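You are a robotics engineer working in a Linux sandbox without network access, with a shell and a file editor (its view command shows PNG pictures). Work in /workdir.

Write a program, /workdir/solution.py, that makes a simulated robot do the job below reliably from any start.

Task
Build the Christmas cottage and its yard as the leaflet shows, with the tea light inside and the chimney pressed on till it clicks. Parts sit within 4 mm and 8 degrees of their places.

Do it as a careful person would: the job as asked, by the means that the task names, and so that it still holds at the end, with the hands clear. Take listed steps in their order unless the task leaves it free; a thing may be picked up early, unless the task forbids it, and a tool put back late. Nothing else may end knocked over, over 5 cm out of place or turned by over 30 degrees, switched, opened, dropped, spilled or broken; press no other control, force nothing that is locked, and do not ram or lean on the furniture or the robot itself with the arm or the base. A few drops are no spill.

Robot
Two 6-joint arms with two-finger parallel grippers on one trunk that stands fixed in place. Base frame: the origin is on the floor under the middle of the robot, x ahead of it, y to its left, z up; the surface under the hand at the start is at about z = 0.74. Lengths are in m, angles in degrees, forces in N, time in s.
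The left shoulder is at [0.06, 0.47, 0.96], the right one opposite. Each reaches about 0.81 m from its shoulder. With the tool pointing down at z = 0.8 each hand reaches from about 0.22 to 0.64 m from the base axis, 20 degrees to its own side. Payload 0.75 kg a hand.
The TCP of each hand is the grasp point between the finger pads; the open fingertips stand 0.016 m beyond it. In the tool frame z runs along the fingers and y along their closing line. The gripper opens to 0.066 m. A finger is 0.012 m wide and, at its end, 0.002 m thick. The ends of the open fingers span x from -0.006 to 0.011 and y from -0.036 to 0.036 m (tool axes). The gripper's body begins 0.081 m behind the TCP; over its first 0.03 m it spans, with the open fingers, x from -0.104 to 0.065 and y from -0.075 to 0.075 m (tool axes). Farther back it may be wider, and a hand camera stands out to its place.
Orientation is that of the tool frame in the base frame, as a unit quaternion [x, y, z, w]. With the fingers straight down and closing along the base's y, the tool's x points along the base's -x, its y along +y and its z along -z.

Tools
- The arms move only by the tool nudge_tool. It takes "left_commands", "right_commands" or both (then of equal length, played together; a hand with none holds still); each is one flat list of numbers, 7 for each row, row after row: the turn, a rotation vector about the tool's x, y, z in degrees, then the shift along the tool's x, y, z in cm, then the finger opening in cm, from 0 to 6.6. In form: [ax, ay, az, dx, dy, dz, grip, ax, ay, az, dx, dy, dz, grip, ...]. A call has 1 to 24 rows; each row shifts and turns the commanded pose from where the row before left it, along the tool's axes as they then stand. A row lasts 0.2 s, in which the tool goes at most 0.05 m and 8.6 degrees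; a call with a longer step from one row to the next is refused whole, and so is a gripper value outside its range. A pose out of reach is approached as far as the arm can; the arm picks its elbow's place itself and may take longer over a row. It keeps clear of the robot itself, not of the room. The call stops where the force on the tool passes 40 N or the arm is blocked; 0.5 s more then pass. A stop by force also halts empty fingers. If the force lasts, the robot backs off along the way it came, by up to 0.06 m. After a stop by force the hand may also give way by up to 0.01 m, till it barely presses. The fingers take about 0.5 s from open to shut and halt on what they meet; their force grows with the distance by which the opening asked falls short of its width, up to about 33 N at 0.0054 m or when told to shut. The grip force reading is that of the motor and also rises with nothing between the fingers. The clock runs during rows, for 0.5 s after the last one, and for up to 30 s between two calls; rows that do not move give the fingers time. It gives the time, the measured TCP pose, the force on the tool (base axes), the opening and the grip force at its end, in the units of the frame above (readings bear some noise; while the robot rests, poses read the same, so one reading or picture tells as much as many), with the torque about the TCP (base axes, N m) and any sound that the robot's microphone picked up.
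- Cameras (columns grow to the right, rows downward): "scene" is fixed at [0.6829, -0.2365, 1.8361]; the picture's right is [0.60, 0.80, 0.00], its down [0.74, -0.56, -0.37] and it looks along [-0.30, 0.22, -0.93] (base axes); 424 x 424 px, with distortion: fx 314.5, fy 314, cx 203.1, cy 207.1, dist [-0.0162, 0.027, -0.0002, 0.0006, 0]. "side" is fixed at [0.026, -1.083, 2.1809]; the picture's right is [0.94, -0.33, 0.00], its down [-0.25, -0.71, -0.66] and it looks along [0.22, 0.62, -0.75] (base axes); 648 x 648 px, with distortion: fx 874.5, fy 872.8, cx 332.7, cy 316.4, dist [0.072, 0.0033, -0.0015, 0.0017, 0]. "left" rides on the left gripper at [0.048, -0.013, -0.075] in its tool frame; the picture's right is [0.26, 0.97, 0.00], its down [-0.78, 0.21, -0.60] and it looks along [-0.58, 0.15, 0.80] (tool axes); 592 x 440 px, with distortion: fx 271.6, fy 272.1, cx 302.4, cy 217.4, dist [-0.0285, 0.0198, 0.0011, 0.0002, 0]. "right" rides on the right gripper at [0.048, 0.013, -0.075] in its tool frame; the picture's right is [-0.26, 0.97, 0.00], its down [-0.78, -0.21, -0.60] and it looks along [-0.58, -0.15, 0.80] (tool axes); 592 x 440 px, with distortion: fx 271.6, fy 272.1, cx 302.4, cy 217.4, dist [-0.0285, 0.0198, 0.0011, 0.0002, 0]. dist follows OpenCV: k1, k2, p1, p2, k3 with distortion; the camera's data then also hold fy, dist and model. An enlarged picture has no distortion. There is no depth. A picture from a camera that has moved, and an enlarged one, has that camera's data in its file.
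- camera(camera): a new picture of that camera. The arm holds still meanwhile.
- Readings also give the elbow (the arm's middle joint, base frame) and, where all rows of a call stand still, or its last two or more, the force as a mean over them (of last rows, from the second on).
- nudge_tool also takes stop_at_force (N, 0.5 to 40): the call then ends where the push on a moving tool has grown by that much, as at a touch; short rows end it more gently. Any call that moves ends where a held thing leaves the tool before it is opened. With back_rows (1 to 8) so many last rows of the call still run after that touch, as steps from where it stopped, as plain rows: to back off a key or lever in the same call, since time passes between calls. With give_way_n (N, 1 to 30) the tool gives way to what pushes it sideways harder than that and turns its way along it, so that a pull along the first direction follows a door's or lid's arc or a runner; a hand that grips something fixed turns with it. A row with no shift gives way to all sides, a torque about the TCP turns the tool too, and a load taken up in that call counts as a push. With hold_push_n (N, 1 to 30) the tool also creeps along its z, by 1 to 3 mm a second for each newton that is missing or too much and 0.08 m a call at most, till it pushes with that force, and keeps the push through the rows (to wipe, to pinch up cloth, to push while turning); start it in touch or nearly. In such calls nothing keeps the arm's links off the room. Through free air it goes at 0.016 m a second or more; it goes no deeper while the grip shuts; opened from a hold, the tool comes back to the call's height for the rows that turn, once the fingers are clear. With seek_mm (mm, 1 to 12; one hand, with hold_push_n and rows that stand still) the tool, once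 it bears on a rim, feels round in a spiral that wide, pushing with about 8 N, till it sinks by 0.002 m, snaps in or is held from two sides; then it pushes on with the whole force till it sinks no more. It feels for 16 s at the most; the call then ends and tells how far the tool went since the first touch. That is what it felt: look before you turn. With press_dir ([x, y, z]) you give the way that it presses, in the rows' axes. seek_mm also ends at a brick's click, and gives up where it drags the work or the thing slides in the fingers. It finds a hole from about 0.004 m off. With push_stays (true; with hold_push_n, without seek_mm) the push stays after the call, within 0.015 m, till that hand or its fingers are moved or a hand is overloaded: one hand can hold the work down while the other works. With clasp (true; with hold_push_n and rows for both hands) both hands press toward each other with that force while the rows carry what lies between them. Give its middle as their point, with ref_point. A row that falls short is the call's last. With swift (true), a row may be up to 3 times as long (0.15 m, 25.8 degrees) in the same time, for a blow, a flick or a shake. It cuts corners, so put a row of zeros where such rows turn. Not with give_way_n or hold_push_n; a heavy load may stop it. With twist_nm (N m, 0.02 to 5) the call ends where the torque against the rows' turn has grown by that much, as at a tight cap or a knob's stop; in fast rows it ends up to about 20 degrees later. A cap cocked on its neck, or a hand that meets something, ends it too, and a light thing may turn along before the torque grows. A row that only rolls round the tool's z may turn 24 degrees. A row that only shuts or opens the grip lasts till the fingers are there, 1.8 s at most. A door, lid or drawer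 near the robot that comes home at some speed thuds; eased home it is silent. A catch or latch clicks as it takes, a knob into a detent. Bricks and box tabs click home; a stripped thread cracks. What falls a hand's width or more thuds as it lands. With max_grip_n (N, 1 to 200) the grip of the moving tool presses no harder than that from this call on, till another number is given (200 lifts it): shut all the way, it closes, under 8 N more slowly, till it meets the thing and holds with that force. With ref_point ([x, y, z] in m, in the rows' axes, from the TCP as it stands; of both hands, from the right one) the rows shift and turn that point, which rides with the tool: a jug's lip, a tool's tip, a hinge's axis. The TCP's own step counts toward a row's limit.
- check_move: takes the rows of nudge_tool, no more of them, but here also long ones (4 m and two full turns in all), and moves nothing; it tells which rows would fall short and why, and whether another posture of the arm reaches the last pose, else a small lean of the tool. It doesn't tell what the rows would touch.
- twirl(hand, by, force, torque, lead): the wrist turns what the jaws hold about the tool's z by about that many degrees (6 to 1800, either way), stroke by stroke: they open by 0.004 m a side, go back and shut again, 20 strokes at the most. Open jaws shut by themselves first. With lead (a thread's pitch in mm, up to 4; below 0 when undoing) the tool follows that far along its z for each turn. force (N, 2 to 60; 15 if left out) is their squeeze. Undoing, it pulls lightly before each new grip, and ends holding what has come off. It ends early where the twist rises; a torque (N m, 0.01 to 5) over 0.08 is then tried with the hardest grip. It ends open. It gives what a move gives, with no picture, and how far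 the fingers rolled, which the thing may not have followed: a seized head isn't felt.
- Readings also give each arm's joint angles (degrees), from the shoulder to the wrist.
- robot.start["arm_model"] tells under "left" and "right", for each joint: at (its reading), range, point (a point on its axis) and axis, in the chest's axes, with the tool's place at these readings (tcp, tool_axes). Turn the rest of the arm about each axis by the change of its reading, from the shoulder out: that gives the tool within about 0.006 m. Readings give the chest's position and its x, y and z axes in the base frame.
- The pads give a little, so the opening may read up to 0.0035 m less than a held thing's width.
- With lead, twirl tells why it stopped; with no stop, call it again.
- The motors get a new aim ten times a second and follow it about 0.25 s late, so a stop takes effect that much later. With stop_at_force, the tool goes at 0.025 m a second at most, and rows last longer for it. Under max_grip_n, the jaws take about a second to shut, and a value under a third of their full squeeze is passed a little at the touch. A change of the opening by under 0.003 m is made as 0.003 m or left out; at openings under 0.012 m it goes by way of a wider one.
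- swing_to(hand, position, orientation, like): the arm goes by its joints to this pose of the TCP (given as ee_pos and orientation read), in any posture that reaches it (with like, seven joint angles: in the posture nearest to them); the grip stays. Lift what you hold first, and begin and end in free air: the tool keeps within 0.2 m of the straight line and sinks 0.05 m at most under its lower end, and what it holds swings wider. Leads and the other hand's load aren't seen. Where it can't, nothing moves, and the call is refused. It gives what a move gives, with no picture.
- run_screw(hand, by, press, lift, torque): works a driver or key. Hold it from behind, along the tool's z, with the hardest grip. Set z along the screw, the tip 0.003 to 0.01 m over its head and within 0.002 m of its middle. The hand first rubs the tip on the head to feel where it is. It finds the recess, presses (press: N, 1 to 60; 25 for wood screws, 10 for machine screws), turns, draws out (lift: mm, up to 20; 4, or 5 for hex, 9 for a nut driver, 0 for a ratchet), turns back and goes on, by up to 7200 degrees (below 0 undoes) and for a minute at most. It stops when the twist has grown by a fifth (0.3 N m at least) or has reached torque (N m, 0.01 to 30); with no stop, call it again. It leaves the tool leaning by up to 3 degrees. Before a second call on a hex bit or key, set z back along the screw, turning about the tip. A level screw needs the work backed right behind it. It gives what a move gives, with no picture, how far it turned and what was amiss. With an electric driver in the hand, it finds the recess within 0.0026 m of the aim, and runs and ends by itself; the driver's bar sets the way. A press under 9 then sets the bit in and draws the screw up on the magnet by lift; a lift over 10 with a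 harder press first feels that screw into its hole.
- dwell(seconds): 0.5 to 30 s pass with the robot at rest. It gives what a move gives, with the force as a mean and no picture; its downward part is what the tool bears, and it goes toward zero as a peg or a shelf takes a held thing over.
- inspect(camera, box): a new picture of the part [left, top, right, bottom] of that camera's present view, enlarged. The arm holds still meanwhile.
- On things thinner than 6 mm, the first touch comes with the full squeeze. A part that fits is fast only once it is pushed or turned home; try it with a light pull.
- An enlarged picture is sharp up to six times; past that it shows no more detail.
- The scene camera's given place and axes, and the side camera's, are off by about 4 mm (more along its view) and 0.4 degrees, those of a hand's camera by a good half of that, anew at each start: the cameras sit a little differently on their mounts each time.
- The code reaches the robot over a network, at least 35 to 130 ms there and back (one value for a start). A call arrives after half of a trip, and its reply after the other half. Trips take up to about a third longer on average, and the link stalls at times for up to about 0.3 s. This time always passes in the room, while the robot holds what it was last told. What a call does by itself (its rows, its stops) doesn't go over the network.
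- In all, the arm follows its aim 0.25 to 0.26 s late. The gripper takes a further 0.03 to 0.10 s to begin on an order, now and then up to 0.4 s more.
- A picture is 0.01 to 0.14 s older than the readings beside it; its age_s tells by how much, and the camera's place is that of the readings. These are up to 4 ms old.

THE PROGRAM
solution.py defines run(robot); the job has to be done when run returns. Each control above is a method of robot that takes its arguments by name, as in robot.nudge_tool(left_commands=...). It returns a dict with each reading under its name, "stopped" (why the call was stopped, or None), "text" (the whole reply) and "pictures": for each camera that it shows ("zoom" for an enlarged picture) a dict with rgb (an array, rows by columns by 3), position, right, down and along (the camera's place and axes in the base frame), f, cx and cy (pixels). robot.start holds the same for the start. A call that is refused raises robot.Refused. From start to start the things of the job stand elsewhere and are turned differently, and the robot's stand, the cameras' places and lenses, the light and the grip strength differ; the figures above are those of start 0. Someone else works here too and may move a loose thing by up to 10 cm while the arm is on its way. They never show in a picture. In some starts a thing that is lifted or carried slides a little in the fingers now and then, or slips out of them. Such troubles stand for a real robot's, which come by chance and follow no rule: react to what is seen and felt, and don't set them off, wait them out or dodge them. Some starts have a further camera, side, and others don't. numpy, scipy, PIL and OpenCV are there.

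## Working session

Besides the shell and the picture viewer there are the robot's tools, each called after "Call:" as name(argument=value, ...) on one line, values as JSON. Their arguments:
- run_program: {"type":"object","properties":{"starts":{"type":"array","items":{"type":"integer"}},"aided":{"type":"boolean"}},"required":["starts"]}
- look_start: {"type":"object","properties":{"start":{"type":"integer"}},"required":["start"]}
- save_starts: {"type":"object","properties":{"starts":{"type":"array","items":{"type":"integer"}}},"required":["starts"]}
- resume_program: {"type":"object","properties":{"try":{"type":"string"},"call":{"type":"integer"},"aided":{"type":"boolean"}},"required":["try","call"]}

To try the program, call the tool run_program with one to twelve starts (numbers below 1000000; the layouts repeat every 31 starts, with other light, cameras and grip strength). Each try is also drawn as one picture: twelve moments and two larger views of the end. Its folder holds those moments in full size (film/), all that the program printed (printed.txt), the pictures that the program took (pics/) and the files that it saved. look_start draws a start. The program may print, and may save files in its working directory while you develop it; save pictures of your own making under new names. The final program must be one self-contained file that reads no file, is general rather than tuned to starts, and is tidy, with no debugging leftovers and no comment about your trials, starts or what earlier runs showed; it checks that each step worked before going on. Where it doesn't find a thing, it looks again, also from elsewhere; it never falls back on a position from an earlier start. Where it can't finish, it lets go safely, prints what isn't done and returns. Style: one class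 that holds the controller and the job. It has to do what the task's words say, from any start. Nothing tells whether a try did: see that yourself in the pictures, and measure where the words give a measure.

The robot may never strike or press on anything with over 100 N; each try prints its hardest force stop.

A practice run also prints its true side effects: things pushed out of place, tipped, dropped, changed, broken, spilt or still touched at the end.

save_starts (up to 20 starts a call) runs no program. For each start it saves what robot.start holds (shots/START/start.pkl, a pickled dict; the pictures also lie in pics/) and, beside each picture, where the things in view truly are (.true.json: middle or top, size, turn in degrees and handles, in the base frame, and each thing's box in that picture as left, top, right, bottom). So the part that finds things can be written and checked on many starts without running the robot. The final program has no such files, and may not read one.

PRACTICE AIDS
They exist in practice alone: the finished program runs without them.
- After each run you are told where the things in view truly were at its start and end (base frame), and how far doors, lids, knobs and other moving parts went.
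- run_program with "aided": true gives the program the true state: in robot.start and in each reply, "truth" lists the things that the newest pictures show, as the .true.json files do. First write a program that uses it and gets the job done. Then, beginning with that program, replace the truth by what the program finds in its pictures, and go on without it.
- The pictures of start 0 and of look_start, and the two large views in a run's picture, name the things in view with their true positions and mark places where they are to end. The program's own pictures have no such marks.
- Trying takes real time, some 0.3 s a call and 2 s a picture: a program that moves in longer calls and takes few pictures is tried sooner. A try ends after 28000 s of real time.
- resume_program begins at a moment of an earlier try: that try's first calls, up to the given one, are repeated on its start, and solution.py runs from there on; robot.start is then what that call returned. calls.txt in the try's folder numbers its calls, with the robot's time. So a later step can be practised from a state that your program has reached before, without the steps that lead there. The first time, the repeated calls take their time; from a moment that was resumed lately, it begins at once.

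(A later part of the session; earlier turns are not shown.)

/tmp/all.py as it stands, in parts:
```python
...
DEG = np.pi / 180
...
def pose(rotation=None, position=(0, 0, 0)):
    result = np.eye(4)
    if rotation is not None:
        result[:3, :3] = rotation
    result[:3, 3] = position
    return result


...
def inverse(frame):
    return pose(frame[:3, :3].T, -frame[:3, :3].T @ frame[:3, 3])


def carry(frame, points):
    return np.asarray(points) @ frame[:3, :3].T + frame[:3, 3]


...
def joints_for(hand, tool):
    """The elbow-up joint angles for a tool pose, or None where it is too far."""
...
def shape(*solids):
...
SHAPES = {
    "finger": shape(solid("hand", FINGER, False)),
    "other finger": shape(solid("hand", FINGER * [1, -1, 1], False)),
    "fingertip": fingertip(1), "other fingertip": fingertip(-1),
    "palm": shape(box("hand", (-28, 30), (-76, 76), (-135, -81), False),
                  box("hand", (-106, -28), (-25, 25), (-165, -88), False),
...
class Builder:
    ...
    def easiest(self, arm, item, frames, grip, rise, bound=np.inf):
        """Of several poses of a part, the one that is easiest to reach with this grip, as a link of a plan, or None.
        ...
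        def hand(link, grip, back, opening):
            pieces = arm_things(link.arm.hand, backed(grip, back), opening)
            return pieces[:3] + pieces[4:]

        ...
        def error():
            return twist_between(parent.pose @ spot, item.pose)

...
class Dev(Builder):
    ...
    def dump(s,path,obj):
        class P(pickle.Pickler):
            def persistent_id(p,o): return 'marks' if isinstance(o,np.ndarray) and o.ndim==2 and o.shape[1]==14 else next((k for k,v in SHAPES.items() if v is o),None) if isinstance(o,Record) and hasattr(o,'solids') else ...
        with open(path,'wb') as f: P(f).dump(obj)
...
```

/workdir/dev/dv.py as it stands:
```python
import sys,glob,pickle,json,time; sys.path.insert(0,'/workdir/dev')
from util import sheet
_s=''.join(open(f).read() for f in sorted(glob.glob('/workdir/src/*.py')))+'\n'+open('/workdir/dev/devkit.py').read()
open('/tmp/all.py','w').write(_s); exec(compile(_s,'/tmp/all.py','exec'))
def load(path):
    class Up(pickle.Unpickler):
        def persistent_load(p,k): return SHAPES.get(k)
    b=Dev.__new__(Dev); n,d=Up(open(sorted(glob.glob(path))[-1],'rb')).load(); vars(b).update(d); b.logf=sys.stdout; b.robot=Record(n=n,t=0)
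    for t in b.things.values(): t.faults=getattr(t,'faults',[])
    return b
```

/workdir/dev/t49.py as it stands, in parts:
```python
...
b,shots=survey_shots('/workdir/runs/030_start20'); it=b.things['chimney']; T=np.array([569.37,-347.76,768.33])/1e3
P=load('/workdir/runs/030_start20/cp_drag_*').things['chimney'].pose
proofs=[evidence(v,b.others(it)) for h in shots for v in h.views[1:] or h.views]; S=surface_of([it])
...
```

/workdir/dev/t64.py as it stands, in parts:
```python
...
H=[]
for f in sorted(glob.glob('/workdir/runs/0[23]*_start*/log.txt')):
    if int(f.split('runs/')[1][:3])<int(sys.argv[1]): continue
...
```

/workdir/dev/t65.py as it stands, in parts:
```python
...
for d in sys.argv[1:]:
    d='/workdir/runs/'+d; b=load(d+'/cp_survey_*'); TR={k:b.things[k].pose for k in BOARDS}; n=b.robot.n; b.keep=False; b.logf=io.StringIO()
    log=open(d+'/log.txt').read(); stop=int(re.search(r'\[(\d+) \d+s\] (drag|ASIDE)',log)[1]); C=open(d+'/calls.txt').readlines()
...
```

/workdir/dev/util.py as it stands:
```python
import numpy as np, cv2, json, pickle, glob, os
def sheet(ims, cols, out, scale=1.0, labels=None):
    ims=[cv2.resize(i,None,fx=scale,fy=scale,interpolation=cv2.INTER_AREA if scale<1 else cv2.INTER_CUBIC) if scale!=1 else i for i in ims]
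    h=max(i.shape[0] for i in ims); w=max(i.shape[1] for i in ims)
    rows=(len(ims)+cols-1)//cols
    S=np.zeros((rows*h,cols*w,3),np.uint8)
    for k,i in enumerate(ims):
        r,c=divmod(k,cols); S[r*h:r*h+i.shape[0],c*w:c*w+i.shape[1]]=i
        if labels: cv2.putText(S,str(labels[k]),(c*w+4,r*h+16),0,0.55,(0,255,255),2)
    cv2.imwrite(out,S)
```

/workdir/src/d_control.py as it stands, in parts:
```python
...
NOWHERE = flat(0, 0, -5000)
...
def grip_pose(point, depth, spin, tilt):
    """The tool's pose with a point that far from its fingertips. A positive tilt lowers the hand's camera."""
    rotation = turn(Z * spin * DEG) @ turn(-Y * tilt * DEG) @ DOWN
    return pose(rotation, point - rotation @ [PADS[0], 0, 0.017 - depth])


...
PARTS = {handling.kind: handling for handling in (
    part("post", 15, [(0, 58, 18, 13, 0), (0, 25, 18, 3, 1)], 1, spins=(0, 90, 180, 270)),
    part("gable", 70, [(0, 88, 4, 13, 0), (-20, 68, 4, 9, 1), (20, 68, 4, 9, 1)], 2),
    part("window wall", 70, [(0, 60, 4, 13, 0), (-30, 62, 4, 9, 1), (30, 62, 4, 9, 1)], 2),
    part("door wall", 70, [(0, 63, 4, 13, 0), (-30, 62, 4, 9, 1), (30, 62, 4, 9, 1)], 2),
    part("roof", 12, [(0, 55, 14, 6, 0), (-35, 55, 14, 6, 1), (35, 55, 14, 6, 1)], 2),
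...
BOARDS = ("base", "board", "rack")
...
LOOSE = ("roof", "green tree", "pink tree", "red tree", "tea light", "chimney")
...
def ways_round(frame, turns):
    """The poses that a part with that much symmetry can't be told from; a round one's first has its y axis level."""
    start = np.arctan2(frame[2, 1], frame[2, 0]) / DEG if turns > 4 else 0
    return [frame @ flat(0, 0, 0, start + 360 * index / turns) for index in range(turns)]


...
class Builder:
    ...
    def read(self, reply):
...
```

```bash
cd /workdir && cat src/a_geom.py | sed -n 60,143p; sed -n 60,248p src/b_shapes.py; cat dev/pl.py | cut -c1-250; grep "PIN" runs/033_start27/log.txt | tail -1 | cut -c1-100; dev/show /tmp/a.png 1 300 runs/033_start25/see/pin076.jpg runs/033_start27/see/pin031.jpg
```

```text
    return np.r_[second[:3, 3] - first[:3, 3], turn_of(second[:3, :3] @ first[:3, :3].T)]


def norm(vector):
    return np.linalg.norm(vector, axis=-1)


def unit(vector):
    return vector / (norm(vector)[..., None] + 1e-12)


def tip_over(first, second):
    """The shortest rotation that takes one direction into another."""
    axis = np.cross(first, second)
    return turn(unit(axis) * np.arctan2(norm(axis), first @ second))


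def lever(offset):
    """The matrix that refers a twist to a point which lies at this offset."""
    result = np.eye(6)
    result[:3, 3:] = np.cross(np.eye(3), offset).T
    return result


def both(rotation):
    """The matrix that turns both halves of a twist."""
    return np.kron(np.eye(2), rotation)


def between(first, second, share):
    return twisted(first, share * twist_between(first, second))


def yaw_of(frame):
    return np.arctan2(frame[1, 0], frame[0, 0])


# ---------------------------------------------------------------- the arms' kinematics

SIDE = {"left": 1, "right": -1}
UPPER_ARM = np.array([0.05955, 0, 0.3])
FOREARM, HAND = 0.3, 0.1997
JOINT_LOW = np.array([-175, -104, 2, -175, -105, -175]) * DEG
JOINT_HIGH = np.array([175, 70, 178, 175, 126, 175]) * DEG
DOWN = np.diag([-1.0, 1.0, -1.0])


def shoulder(hand):
    return np.array([0.06, 0.47 * SIDE[hand], 0.96])


def chain(hand, joints):
    """The tool's pose, and each joint's point and axis."""
    upward = -SIDE[hand] * Z
    rotation, position, points, axes = np.eye(3), shoulder(hand), [], []
    for angle, axis, link in zip(joints, (upward, Y, Y, upward, Y, upward),
                                 (0 * Z, UPPER_ARM, FOREARM * Z, 0 * Z, 0 * Z, HAND * Z)):
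        points.append(position)
        axes.append(rotation @ axis)
        rotation = rotation @ turn(axis * angle)
        position = position + rotation @ link
    return pose(rotation, position), np.array(points), np.array(axes)


def tool_at(hand, joints):
    return chain(hand, joints)[0]


def joints_for(hand, tool):
    """The elbow-up joint angles for a tool pose, or None where it is too far."""
    sign, upper = -SIDE[hand], norm(UPPER_ARM)
    wrist = tool[:3, 3] - HAND * tool[:3, 2] - shoulder(hand)
    cosine = (wrist @ wrist - upper ** 2 - FOREARM ** 2) / (2 * upper * FOREARM)
    if abs(cosine) > 1:
        return None
    bend, crank = np.arccos(cosine), np.arctan2(UPPER_ARM[0], UPPER_ARM[2])
    waist = np.arctan2(wrist[1], wrist[0])
    lift = (np.arctan2(norm(wrist[:2]), wrist[2]) - crank
            - np.arctan2(FOREARM * np.sin(bend), upper + FOREARM * cosine))
    rest = (turn(Z * waist) @ turn(Y * (lift + bend + crank))).T @ tool[:3, :3]
    return np.array([sign * waist, lift, bend + crank, sign * np.arctan2(rest[1, 2], rest[0, 2]),
                     np.arccos(np.clip(rest[2, 2], -1, 1)), sign * np.arctan2(rest[2, 1], -rest[2, 0])])


    return solid(material, [(x, y, z) for x in xs for y in ys for z in zs], traced)


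def lathe(material, profile, x=0.0, y=0.0, sides=24, traced=True):
    """A body of revolution, from (radius, height) pairs."""
    angles = (np.arange(sides) + 0.5) * 2 * np.pi / sides
    return solid(material, [(x + r * np.cos(a), y + r * np.sin(a), z) for r, z in profile for a in angles], traced)


def ball(material, radius, height):
    return lathe(material, [(radius * np.cos(a), height + radius * np.sin(a)) for a in np.arange(-80, 81, 16) * DEG])


def peg(radius, x=0.0, material="pine"):
    return lathe(material, [(radius - 1, -12), (radius, -11), (radius, 0)], x, sides=16)


def bore(radius, x, y):
    return lathe("hole", [(radius, 0), (radius, 0.1)], x, y, sides=16)


def socket(x, y):
    return box("hole", (x - 5.2, x + 5.2), (y - 5.2, y + 5.2), (0, 0.1))


def slab(material, outline, thickness):
    """A flat body, from its outline in x and z."""
    return solid(material, [(x, side * thickness / 2, z) for x, z in outline for side in (-1, 1)])


def shape(*solids):
    marks = np.vstack([body.marks for body in solids if body.traced] or [np.zeros((0, 14))])
    skin = np.vstack([body.corners for body in solids] + [body.marks[:, :3] for body in solids])
    skin = skin[np.unique(np.round(skin / (3 * MM)), axis=0, return_index=True)[1]]
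    middle = (skin.min(0) + skin.max(0)) / 2
    return Record(solids=solids, points=marks[:, 0:3], along=marks[:, 3:6], faces=(marks[:, 6:9], marks[:, 9:12]),
                  length=marks[:, 12], material=marks[:, 13].astype(int),
                  lot=np.arange(len(marks)) * 0.6180339887 % 1, skin=skin, middle=middle,
                  radius=norm(skin - middle).max(), middles=np.array([body.middle for body in solids]),
                  radii=np.array([body.radius for body in solids]), patches=patches(solids))


def plate(material, outline, thickness):
    """A board. Its sides are mostly in shade, and only the edges of its top are sharp."""
    return (solid(material, [(x, y, z) for x, y in outline for z in (-0.1, 0)]),
            solid(material + " side", [(x, y, z) for x, y in outline for z in (-thickness, -0.1)], False))


def window(x, z, width=16.6, height=24.6):
    return [box(material, (x - width / 2 + rim, x + width / 2 - rim), (-depth, depth),
                (z - height / 2 + rim, z + height / 2 - rim)) for material, rim, depth in (("iron", 0, 2.1), ("pane", 1, 2.2))]


def flange(xs, ys):
    """A strip beside a post's groove, whose mouth flares."""
    return solid("walnut", [(x, y, z) for x in xs for y in ys for z in (0, 65)]
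                 + [(np.sign(x) * max(abs(x), 4.4), np.sign(y) * max(abs(y), 4.4), 70) for x in xs for y in ys])


def tree(colour, radius, height):
    return shape(peg(3.5), lathe("pine", [(11, 0), (11, 13.5)]), lathe("pine", [(2, 13.5), (2, 18.5)], sides=6),
                 lathe(colour, [(radius, 18.5), (1.5, height)]))


SOCKETS = [(-53, -2), (53, -2), (53, 72), (-53, 72)]
YARD_HOLES = {"green tree": (-103, 62), "pink tree": (-100, -20), "red tree": (103, 55),
              "snowman": (92, -35), "lamp": (-35, -48)}
BOARD_HOLES = {"green tree": (-90, 95), "pink tree": (-5, 95), "red tree": (80, 95),
               "snowman": (-15, 0), "lamp": (-90, 0)}
CLIPS = [(-105, -50), (-25, -50), (25, -50), (105, -50), (-109, 10), (-61, 10), (-109, 85), (-61, 85)]
OUTLINE = [(sx * x, sy * y) for x, y in ((130, 94), (122, 102)) for sx in (-1, 1) for sy in (-1, 1)]
SQUARE = [(x, y) for x in (-135, 135) for y in (-140, 140)]
STONE = [(10.3 * np.sin(a), -8 * np.cos(a)) for a in np.arange(7) * 2 * np.pi / 7]

FINGER = np.array([(x, y, z) for xs, ys, z in (((-3, 10), (-0.5, 2.5), 17.5), ((-19, 24), (2, 21), -32),
                                               ((-26, 33), (3, 29), -58), ((-22, 28), (3, 29), -90))
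                   for x in xs for y in ys])
FINGERTIP = np.array([(-1.2, 0, 17.2), (8.8, 0, 17.2), (-1.2, 1.4, 17.2), (8.8, 1.4, 17.2),
                      (-17.3, 4.2, -30), (22.3, 4.2, -30), (-17.3, 19.8, -30), (18.75, 19.8, -30)])


def fingertip(side):
    body = solid("tip", FINGERTIP * [1, side, 1])
    body.marks = body.marks[body.marks[:, 2] > -24 * MM]
    return shape(body)


SHAPES = {
    "finger": shape(solid("hand", FINGER, False)),
    "other finger": shape(solid("hand", FINGER * [1, -1, 1], False)),
    "fingertip": fingertip(1), "other fingertip": fingertip(-1),
    "palm": shape(box("hand", (-28, 30), (-76, 76), (-135, -81), False),
                  box("hand", (-106, -28), (-25, 25), (-165, -88), False),
                  box("hand", (-35, 35), (-36, 36), (-240, -135), False)),
    "lens": shape(box("hand", (30, 67), (-29, 29), (-102, -68), False)),
    "forearm": shape(box("hand", (-32, 32), (-32, 32), (-330, 30), False)),
    "backdrop": shape(box("table", (-900, 900), (-900, 900), (200, 220), False)),
    "base": shape(
        *plate("snow", OUTLINE, 20),
        box("floor", (-44, 44), (7, 63), (0, 0.1)),
        lathe("brass", [(23.5, 0), (23.5, 5)], 0, 35),
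        *[solid("stone", [(x + u, y + v, z) for u, v in STONE for z in (0, 0.1)])
          for x, y in ((2, -20), (-2, -42), (2, -64), (-2, -86))],
        *[socket(x, y) for x, y in SOCKETS],
        *[bore(3.8, x, y) for x, y in YARD_HOLES.values()],
        *[bore(3.4, x, -86) for x in (-86, -30, 30, 86)]),
    "rack": shape(*plate("board", SQUARE, 18), *[socket(x, -110) for x in (-100, -34, 32, 98)],
                  *[box("board", (x - 5, x + 5), (y + 2.4 * side, y + 8.4 * side), (0, 15), False)
                    for x, y in CLIPS for side in (-1, 1)]),
    "board": shape(*plate("board", SQUARE, 18),
                   *[bore(3.8, x, y) for x, y in BOARD_HOLES.values()],
                   *[bore(3.4, x, y) for x in (47, 103) for y in (-50, -105)]),
    "post": shape(box("walnut", (-9, 4), (-9, 4), (0, 70)), flange((4, 9), (-9, -2.4)), flange((-9, -2.4), (4, 9)),
                  flange((2.4, 9), (2.4, 9)), box("pine", (-4.9, 4.9), (-4.9, 4.9), (-15, 0))),
    "gable": shape(slab("snow", [(-32.2, 0), (32.2, 0), (32.2, 83), (0, 108.2), (-32.2, 83)], 4),
                   *window(0, 37), *window(0, 77.7, 13.6, 13.6)),
    "window wall": shape(box("snow", (-48, 48), (-2, 2), (0, 70)),
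                         *[body for x in (-28, 0, 28) for body in window(x, 37)]),
    "door wall": shape(box("snow", (-48, 48), (-2, 2), (0, 70)), box("door", (-11, 11), (-2.5, 2.5), (1.5, 47.5)),
                       *[body for x in (-29, 29) for body in window(x, 37)]),
    "roof": shape(*[solid("slate", [(x, side * y, z) for x in (-70, 70) for y, z in ((58.4, 0), (60.6, 3.5), (0, 50.7), (0, 45.5))])
                    for side in (-1, 1)],
                  box("walnut", (-70, 70), (-7, 7), (45.5, 60.5)), lathe("pine", [(3.5, 60.5), (3.5, 71.5), (2.5, 72.5)], sides=16)),
    "chimney": shape(lathe("brick", [(8.5, 0), (8.5, 26.5)]), lathe("snow", [(10.5, 26.5), (10.5, 31)]),
                     lathe("hole", [(4, -0.1), (4, 0)], sides=12, traced=False)),
    "tea light": shape(lathe("wax", [(19, 0), (19, 18)]),
                       lathe("flame", [(3, 18), (4.3, 24), (1, 36)], sides=12)),
    "green tree": tree("green", 17.6, 105), "red tree": tree("red", 15.8, 85), "pink tree": tree("pink", 15.6, 68),
    "snowman": shape(peg(3.5), ball("snow", 16, 15), ball("snow", 11.5, 38), lathe("red", [(10.5, 28), (10.5, 32)]),
                     lathe("iron", [(11, 47), (11, 49)]), lathe("iron", [(7, 49), (7.5, 60)])),
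    "lamp": shape(peg(3.5, material="iron"), lathe("iron", [(8, 0), (7, 12), (3, 18)]),
                  lathe("iron", [(2.7, 18), (2.7, 60.2)], sides=12), lathe("flame", [(6, 60.2), (8.2, 76.2)]),
                  lathe("iron", [(9.5, 76.2), (9.5, 78.4), (1.5, 85)])),
    "fence": shape(*[box("pine", (x - 4.25, x + 4.25), (-4.25, 4.25), (0, 36)) for x in (-28, 28)],
                   *[slab("pine", [(x - 3.4, 2), (x + 3.4, 2), (x + 3.4, 28.6), (x, 34.3), (x - 3.4, 28.6)], 5.7) for x in (-14, 0, 14)],
                   *[box("pine", (-36, 36), (-1.2, 1.2), (z - 2, z + 2)) for z in (9, 22.4)],
                   peg(3, -28), peg(3, 28)),
}


def thing(kind, frame, name=None):
    return Record(kind=kind, name=name or kind, shape=SHAPES[kind], pose=frame)


def fixture(body):
    """A part of the room. Only the points of other things are tried against it."""
    return Record(kind="room", name="room", pose=np.eye(4), shape=Record(
        solids=[body], skin=body.corners, middle=body.middle, radius=body.radius, middles=body.middle[None],
        radii=np.array([body.radius])))


def moved(item, frame):
    return Record(kind=item.kind, name=item.name, shape=item.shape, pose=frame)


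def fingers(tool, opening):
    return [thing("finger", tool @ pose(None, Y * opening / 2)),
            thing("other finger", tool @ pose(None, -Y * opening / 2))]


def arm_things(hand, tool, opening):
    """The fingers, the palm, the forearm and the camera of an arm whose tool is there."""
    wrist = tool[:3, 3] - HAND * tool[:3, 2]
    joints = joints_for(hand, tool)
    elbow = shoulder(hand) if joints is None else chain(hand, joints)[1][2]
    return fingers(tool, opening) + [thing("palm", tool), thing("forearm", pose(tip_over(Z, unit(wrist - elbow)), wrist)),
                                     thing("lens", tool)]


def gap(first, second, limit):
    """About how far apart two groups of things are, up to a limit."""
    for one in first:
        for other in second:
            if (norm(carry(one.pose, one.shape.middle) - carry(other.pose, other.shape.middle))
                    > one.shape.radius + other.shape.radius + limit):
                continue
            for hull, probe in ((one, other), (other, one)):
                points = carry(inverse(hull.pose) @ probe.pose, probe.shape.skin)
                low, high = points.min(0), points.max(0)
                for body in hull.shape.solids:
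                    if np.all(low < body.high + limit) and np.all(high > body.low - limit):
                        near = points[np.all((points < body.high + limit) & (points > body.low - limit), 1)]
                        if len(near):
                            limit = min(limit, outside(body, near).min())
                            if limit <= 0:
                                return limit
    return limit


from dv import *
def why(b,name,parent,spot):
    it=b.things[name]; kind=PARTS[it.kind]; seat=b.things[parent].pose@spot
    print(name,middle_of(it)*1e3,'axis',it.pose[:3,2],'seat',seat[:3,3]*1e3)
    for arm in b.arms.values():
        for what,frames,rise in (('take',ways_round(it.pose,kind.turns if kind.round else 1),.04),('set',ways_round(seat,kind.turns),kind.entry+.02)):
            r=[(l.cost,np.degrees(np.arctan2(-g.pose[2,0],-g.pose[2,2])),g.rank) for g in kind.grips for l in [b.easiest(arm,it,frames,g,rise,12)] if l]
            print(' ',arm.hand,what,len(r),[('%.1f %d r%d'%x) for x in sorted(r)[:8]])
if __name__=='__main__':
    b=load(sys.argv[1]); 
    for n,p,s in STEPS:
        if n==sys.argv[2]: why(b,n,p,s)
[697 1174s] PIN#202 chimney True [ 723.95 -273.48  750.43] tilt 85 0.80/1.39/0.94 0.48/0.81/0.34 0.3
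```

View /tmp/a.png

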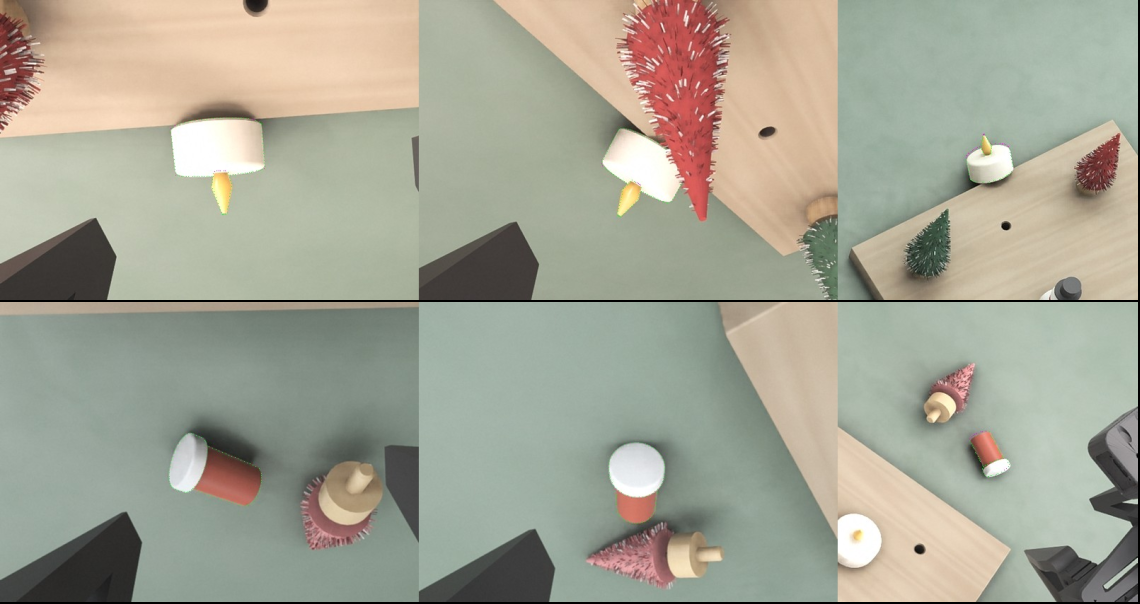

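```bash
cd /workdir/dev && cat > t67.py <<'E'
from dv import *
def takes(b,it):
    kind=PARTS[it.kind]; r=[]
    for arm in b.arms.values():
        r+=[(l.cost,arm.hand[0],np.degrees(np.arctan2(-g.pose[2,0],-g.pose[2,2])),g.rank) for g in kind.grips for l in [b.easiest(arm,it,ways_round(it.pose,kind.turns if kind.round else 1),g,.04,12)] if l]
    return len(r),['%.1f %s %d r%d'%x for x in sorted(r)[:4]]
if __name__=='__main__':
  for s,names in ((25,['tea light']),(27,['chimney','pink tree']),(29,['pink tree','red tree','green tree','gable 2','roof'])):
    b=load('/workdir/runs/033_start%d/cp_finish*'%s)
    for n in names:
        it=b.things[n]; print(s,n,it.pose[:3,2],takes(b,it))
        keep={k:t.pose for k,t in b.things.items()}
        for k,t in b.things.items():
            if t is not it and k not in BOARDS: t.pose=NOWHERE
        print('   alone',takes(b,it))
        for k,t in b.things.items(): t.pose=keep[k]
  a=b.arms['right']; a.error[:]=0
  for tilt in (0,15,30,45,55,65,75):
    out=[]
    for lim in (40,26,18):
        R=[r for r in np.arange(.4,.85,.002) for j in [joints_for('right',pose(None,[.06+r,-.47,0])@grip_pose(Z*.745,0,0,-tilt if grip_pose(Z,0,0,10)[0,2]<0 else tilt))] if j is not None and j[2]>lim*DEG and j[4]>8*DEG]
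        j=joints_for('right',pose(None,[.06+R[-1],-.47,0])@grip_pose(Z*.745,0,0,-tilt if grip_pose(Z,0,0,10)[0,2]<0 else tilt)); out.append('%.3f w%.0f'%(R[-1],j[4]/DEG))
    print(tilt,out)
E
export OMP_NUM_THREADS=1 OPENBLAS_NUM_THREADS=1; python t67.py
```

```text
25 tea light [0.67 0.03 0.74] (0, [])
   alone (4, ['0.4 r -75 r0', '0.5 r 75 r0', '1.3 r -75 r1', '3.0 r 90 r0'])
27 chimney [-0.55 -0.83  0.09] (0, [])
   alone (0, [])
27 pink tree [ 0.96 -0.04 -0.28] (0, [])
   alone (0, [])
29 pink tree [ 0.96 -0.04 -0.28] (0, [])
   alone (0, [])
29 red tree [ 0.97 -0.06 -0.24] (0, [])
   alone (0, [])
29 green tree [-0. -0.  1.] (10, ['0.3 r -45 r1', '0.3 r -45 r2', '0.4 r 45 r2', '0.4 r 45 r1'])
   alone (11, ['0.3 r -45 r1', '0.3 r -45 r2', '0.4 r 45 r1', '0.4 r 45 r2'])
29 gable 2 [-0.01  0.    1.  ] (0, [])
   alone (0, [])
29 roof [0. 0. 1.] (2, ['2.3 l 29 r0', '2.4 l 20 r1'])
   alone (13, ['0.3 l 45 r1', '0.4 l -45 r1', '0.4 l -45 r0', '0.4 l -29 r1'])
0 ['0.582 w75', '0.596 w81', '0.600 w85']
15 ['0.640 w60', '0.652 w66', '0.656 w69']
30 ['0.692 w43', '0.706 w50', '0.708 w52']
45 ['0.734 w24', '0.748 w31', '0.752 w35']
55 ['0.754 w11', '0.770 w19', '0.774 w23']
65 ['0.748 w8', '0.748 w8', '0.748 w8']
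75 ['0.774 w15', '0.788 w8', '0.788 w8']
```

```bash
cd /workdir/dev && cat > t68.py <<'E'
# collects the start poses of all layouts -> lay.pkl
from dv import *
import re
L={}
for d in sorted(glob.glob('/workdir/runs/0[23]*_start*'))[::-1]:
    s=int(d.split('start')[1])%31
    if s in L or int(d.split('runs/')[1][:3]) in(29,31): continue
    try: a=load(d+'/cp_survey_*'); f=sorted(glob.glob(d+'/cp_drag_*'),key=lambda f:int(f.split('_')[-1][:-4]))[0]; b=load(f)
    except Exception: continue
    log=open(d+'/log.txt').read(); aside=re.findall('ASIDE (.*)',log[:log.index('] drag')])
    L[s]=dict(dir=d,poses={n:(a if n in BOARDS or n in aside or not b.things[n].sure else b).things[n].pose for n in BOARDS+LOOSE},fixed=[x.shape.solids[0].corners for x in a.fixed],unsure=[n for n in LOOSE[1:] if n in aside or not b.things[n].sure])
pickle.dump(L,open('lay.pkl','wb'))
for s in sorted(L):
    P=L[s]['poses']; t=L[s]['fixed'][0]; q=lambda n:'%3.0f,%4.0f'%(P[n][0,3]*1e3,P[n][1,3]*1e3)
    def rel(n):
        m=carry(inverse(P['board'])@P[n],SHAPES[n].middle)*1e3; return '%4.0f,%4.0f/%3.0f%s'%(m[0],m[1],np.degrees(np.arccos(P[n][2,2].clip(-1,1))),'?' if n in L[s]['unsure'] else ' ')
    print('%2d'%s,'T%3.0f %4.0f %3.0f'%(t[:,0].min()*1e3,t[:,1].min()*1e3,t[:,1].max()*1e3),len(L[s]['fixed']),*[q(n) for n in BOARDS],'|',*[rel(n) for n in LOOSE[1:]])
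E
python t68.py
```

```text
 1 T225 -525 665 6 473,  77 420,-238 421, 400 |   95, 256/102    13, 224/106   145,  76/  1   -28, -58/  1  -160,  61/180 
 2 T270 -570 615 6 505,  39 444,-275 480, 354 |  -90,  95/  0   164, -48/  0     6, 153/  1   -48, -57/  0  -137,-164/ 86 
 4 T270 -585 605 6 479,  24 462,-307 472, 317 |  -33, 151/  1    -6,  94/  1   250, 115/102    -3,-161/ 37   -88,  48/ 85 
 5 T275 -585 610 6 519,  16 466,-306 464, 342 | -208, 110/101    -8,  95/  1     3, 155/  1    77,-176/ 90   -37, -43/ 86 
 6 T280 -565 625 6 516,  -1 512,-295 472, 327 |  -90,  93/  0    -6,  93/  0   149,  92/  0    80,  52/  1    24,-160/  0 
 7 T270 -580 610 6 522,  20 451,-301 470, 349 | -115, 154/  0    -5,  96/  0    79,  96/  0   -50, -96/  2   153,-127/ 85 
 8 T215 -480 710 6 422, 127 436,-200 404, 452 |  -91,  96/  0    -7,  96/  0   222,  99/102   107,-203/135  -131, -18/ 97?
 9 T275 -575 620 6 458,  30 477,-283 456, 358 |  227, 132/100    -6,  94/  1    79,  94/  1  -155,  42/ 40    58,  47/ 87 
12 T325 -530 665 6 548,  97 502,-224 506, 390 |  -91,  94/  0   232,-126/106    89, 237/104   -16, 109/  1    -2, -37/ 86 
14 T270 -580 610 6 465,  27 473,-285 453, 313 | -180,  48/ 47?   21, 223/106   145, 137/  2   -10,-159/ 40   -86, 108/ 85 
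15 T270 -485 710 6 488, 111 466,-178 453, 432 |  -32, 156/  0    -6,  95/  0   146, 100/  0   -57,-109/  3   -87,  39/ 91?
16 T230 -580 610 6 443,  13 428,-290 430, 329 |   71, 150/  0   216, 139/107   148,  72/  0    -4,  93/  1   -55,  82/ 85 
17 T325 -535 660 6 527,  45 498,-274 502, 363 |  -92,  95/  0   112, 179/  1   -27, 155/  0  -134, -94/  1   -22,-152/128 
18 T270 -585 610 6 416, -24 454,-329 484, 349 |  -91,  93/  0    -5,  92/  0   102, 230/104  -122,-128/  0   119,  82/ 85 
19 T275 -580 610 6 520,  -5 471,-308 489, 336 |  -39, 238/102    56,-155/  1    14, 243/103   158, 135/ 34   -16,-157/ 86 
20 T325 -530 660 6 578,  65 527,-250 513, 391 |   -2, 151/  1   -10,-155/  2   -79, 148/  0  -110,-131/  1    98,  42/ 85 
21 T280 -580 615 6 448,   6 495,-285 461, 313 |   75,  96/  0   141,  69/  6   234,   7/ 93   -49, -64/  7   -17,  50/ 85 
22 T325 -575 620 6 503,  18 556,-288 499, 353 |  -90,  95/  0    35,-220/106   229,  99/104    35,  38/  1  -155, -16/ 92?
23 T275 -575 615 6 506,  10 487,-319 480, 324 |  -90,  94/  1    -5,  93/  1   219,  74/104  -125, -67/  1    78,  -5/ 85 
24 T270 -580 610 6 496,  17 493,-276 444, 332 |  -90,  95/  0    -5,  95/  1   146, 117/  1   -15,-120/  2   -14, -58/ 85 
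25 T325 -580 610 6 522,  14 565,-295 515, 333 |  -92,  96/  0   213,  -8/106    79,  96/  0    13, 160/ 42    18,-157/179 
26 T275 -580 615 6 492,  50 465,-285 475, 350 | -104, 237/103   147,-112/  0   224,  76/104   -81,-127/  0    59,  68/ 85 
27 T320 -480 710 6 570, 134 521,-191 510, 435 |  250,  55/100    31, 227/106  -181, -33/ 78?   36,  66/  1    82, 201/ 84 
28 T325 -580 615 6 519,  28 523,-290 500, 337 |  -91,  96/  0  -174,  10/102?  225, -59/104  -109,-135/  0   -35,-162/180 
29 T370 -580 615 6 592,  17 571,-302 612, 361 |  -27, 156/  0    52, 228/106   131, 233/104    26,  58/  2   154, -85/180 
30 T325 -580 615 6 544,  22 510,-291 548, 323 | -120, 155/  1  -148,-118/  1   -58, 235/104   -67, -43/  2   -99,-103/ 85 
```

```bash
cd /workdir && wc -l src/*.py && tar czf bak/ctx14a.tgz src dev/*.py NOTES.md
```

```text
   143 src/a_geom.py
   248 src/b_shapes.py
   343 src/c_vision.py
   472 src/d_control.py
   289 src/e_plan.py
   278 src/f_find.py
   283 src/g_handle.py
   265 src/h_job.py
  2321 total
# NOTES (keep up to date)
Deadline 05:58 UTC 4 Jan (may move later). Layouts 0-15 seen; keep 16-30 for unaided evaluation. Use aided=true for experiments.
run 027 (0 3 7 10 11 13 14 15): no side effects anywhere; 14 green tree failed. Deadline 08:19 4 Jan
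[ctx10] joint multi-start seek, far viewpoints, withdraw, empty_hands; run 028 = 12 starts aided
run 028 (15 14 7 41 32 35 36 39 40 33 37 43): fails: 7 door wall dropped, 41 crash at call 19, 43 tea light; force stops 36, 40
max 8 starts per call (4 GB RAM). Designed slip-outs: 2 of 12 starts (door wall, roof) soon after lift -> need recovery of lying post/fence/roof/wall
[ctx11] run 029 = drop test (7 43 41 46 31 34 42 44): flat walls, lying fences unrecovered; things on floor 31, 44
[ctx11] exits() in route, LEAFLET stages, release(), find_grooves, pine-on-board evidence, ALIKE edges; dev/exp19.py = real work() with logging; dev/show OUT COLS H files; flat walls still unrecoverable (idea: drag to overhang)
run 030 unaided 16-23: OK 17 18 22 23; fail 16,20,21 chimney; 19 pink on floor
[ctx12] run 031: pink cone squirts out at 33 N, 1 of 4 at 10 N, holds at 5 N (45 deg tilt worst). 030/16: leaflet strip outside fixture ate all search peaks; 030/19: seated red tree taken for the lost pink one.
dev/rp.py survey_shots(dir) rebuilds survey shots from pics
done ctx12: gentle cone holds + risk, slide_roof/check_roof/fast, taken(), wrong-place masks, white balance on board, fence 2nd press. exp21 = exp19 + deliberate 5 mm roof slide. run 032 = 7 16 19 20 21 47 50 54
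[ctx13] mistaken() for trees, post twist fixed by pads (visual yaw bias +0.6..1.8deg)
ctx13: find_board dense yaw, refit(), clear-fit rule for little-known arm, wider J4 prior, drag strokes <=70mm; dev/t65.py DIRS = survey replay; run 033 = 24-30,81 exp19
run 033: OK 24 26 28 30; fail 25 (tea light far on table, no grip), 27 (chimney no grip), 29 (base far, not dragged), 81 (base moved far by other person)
```

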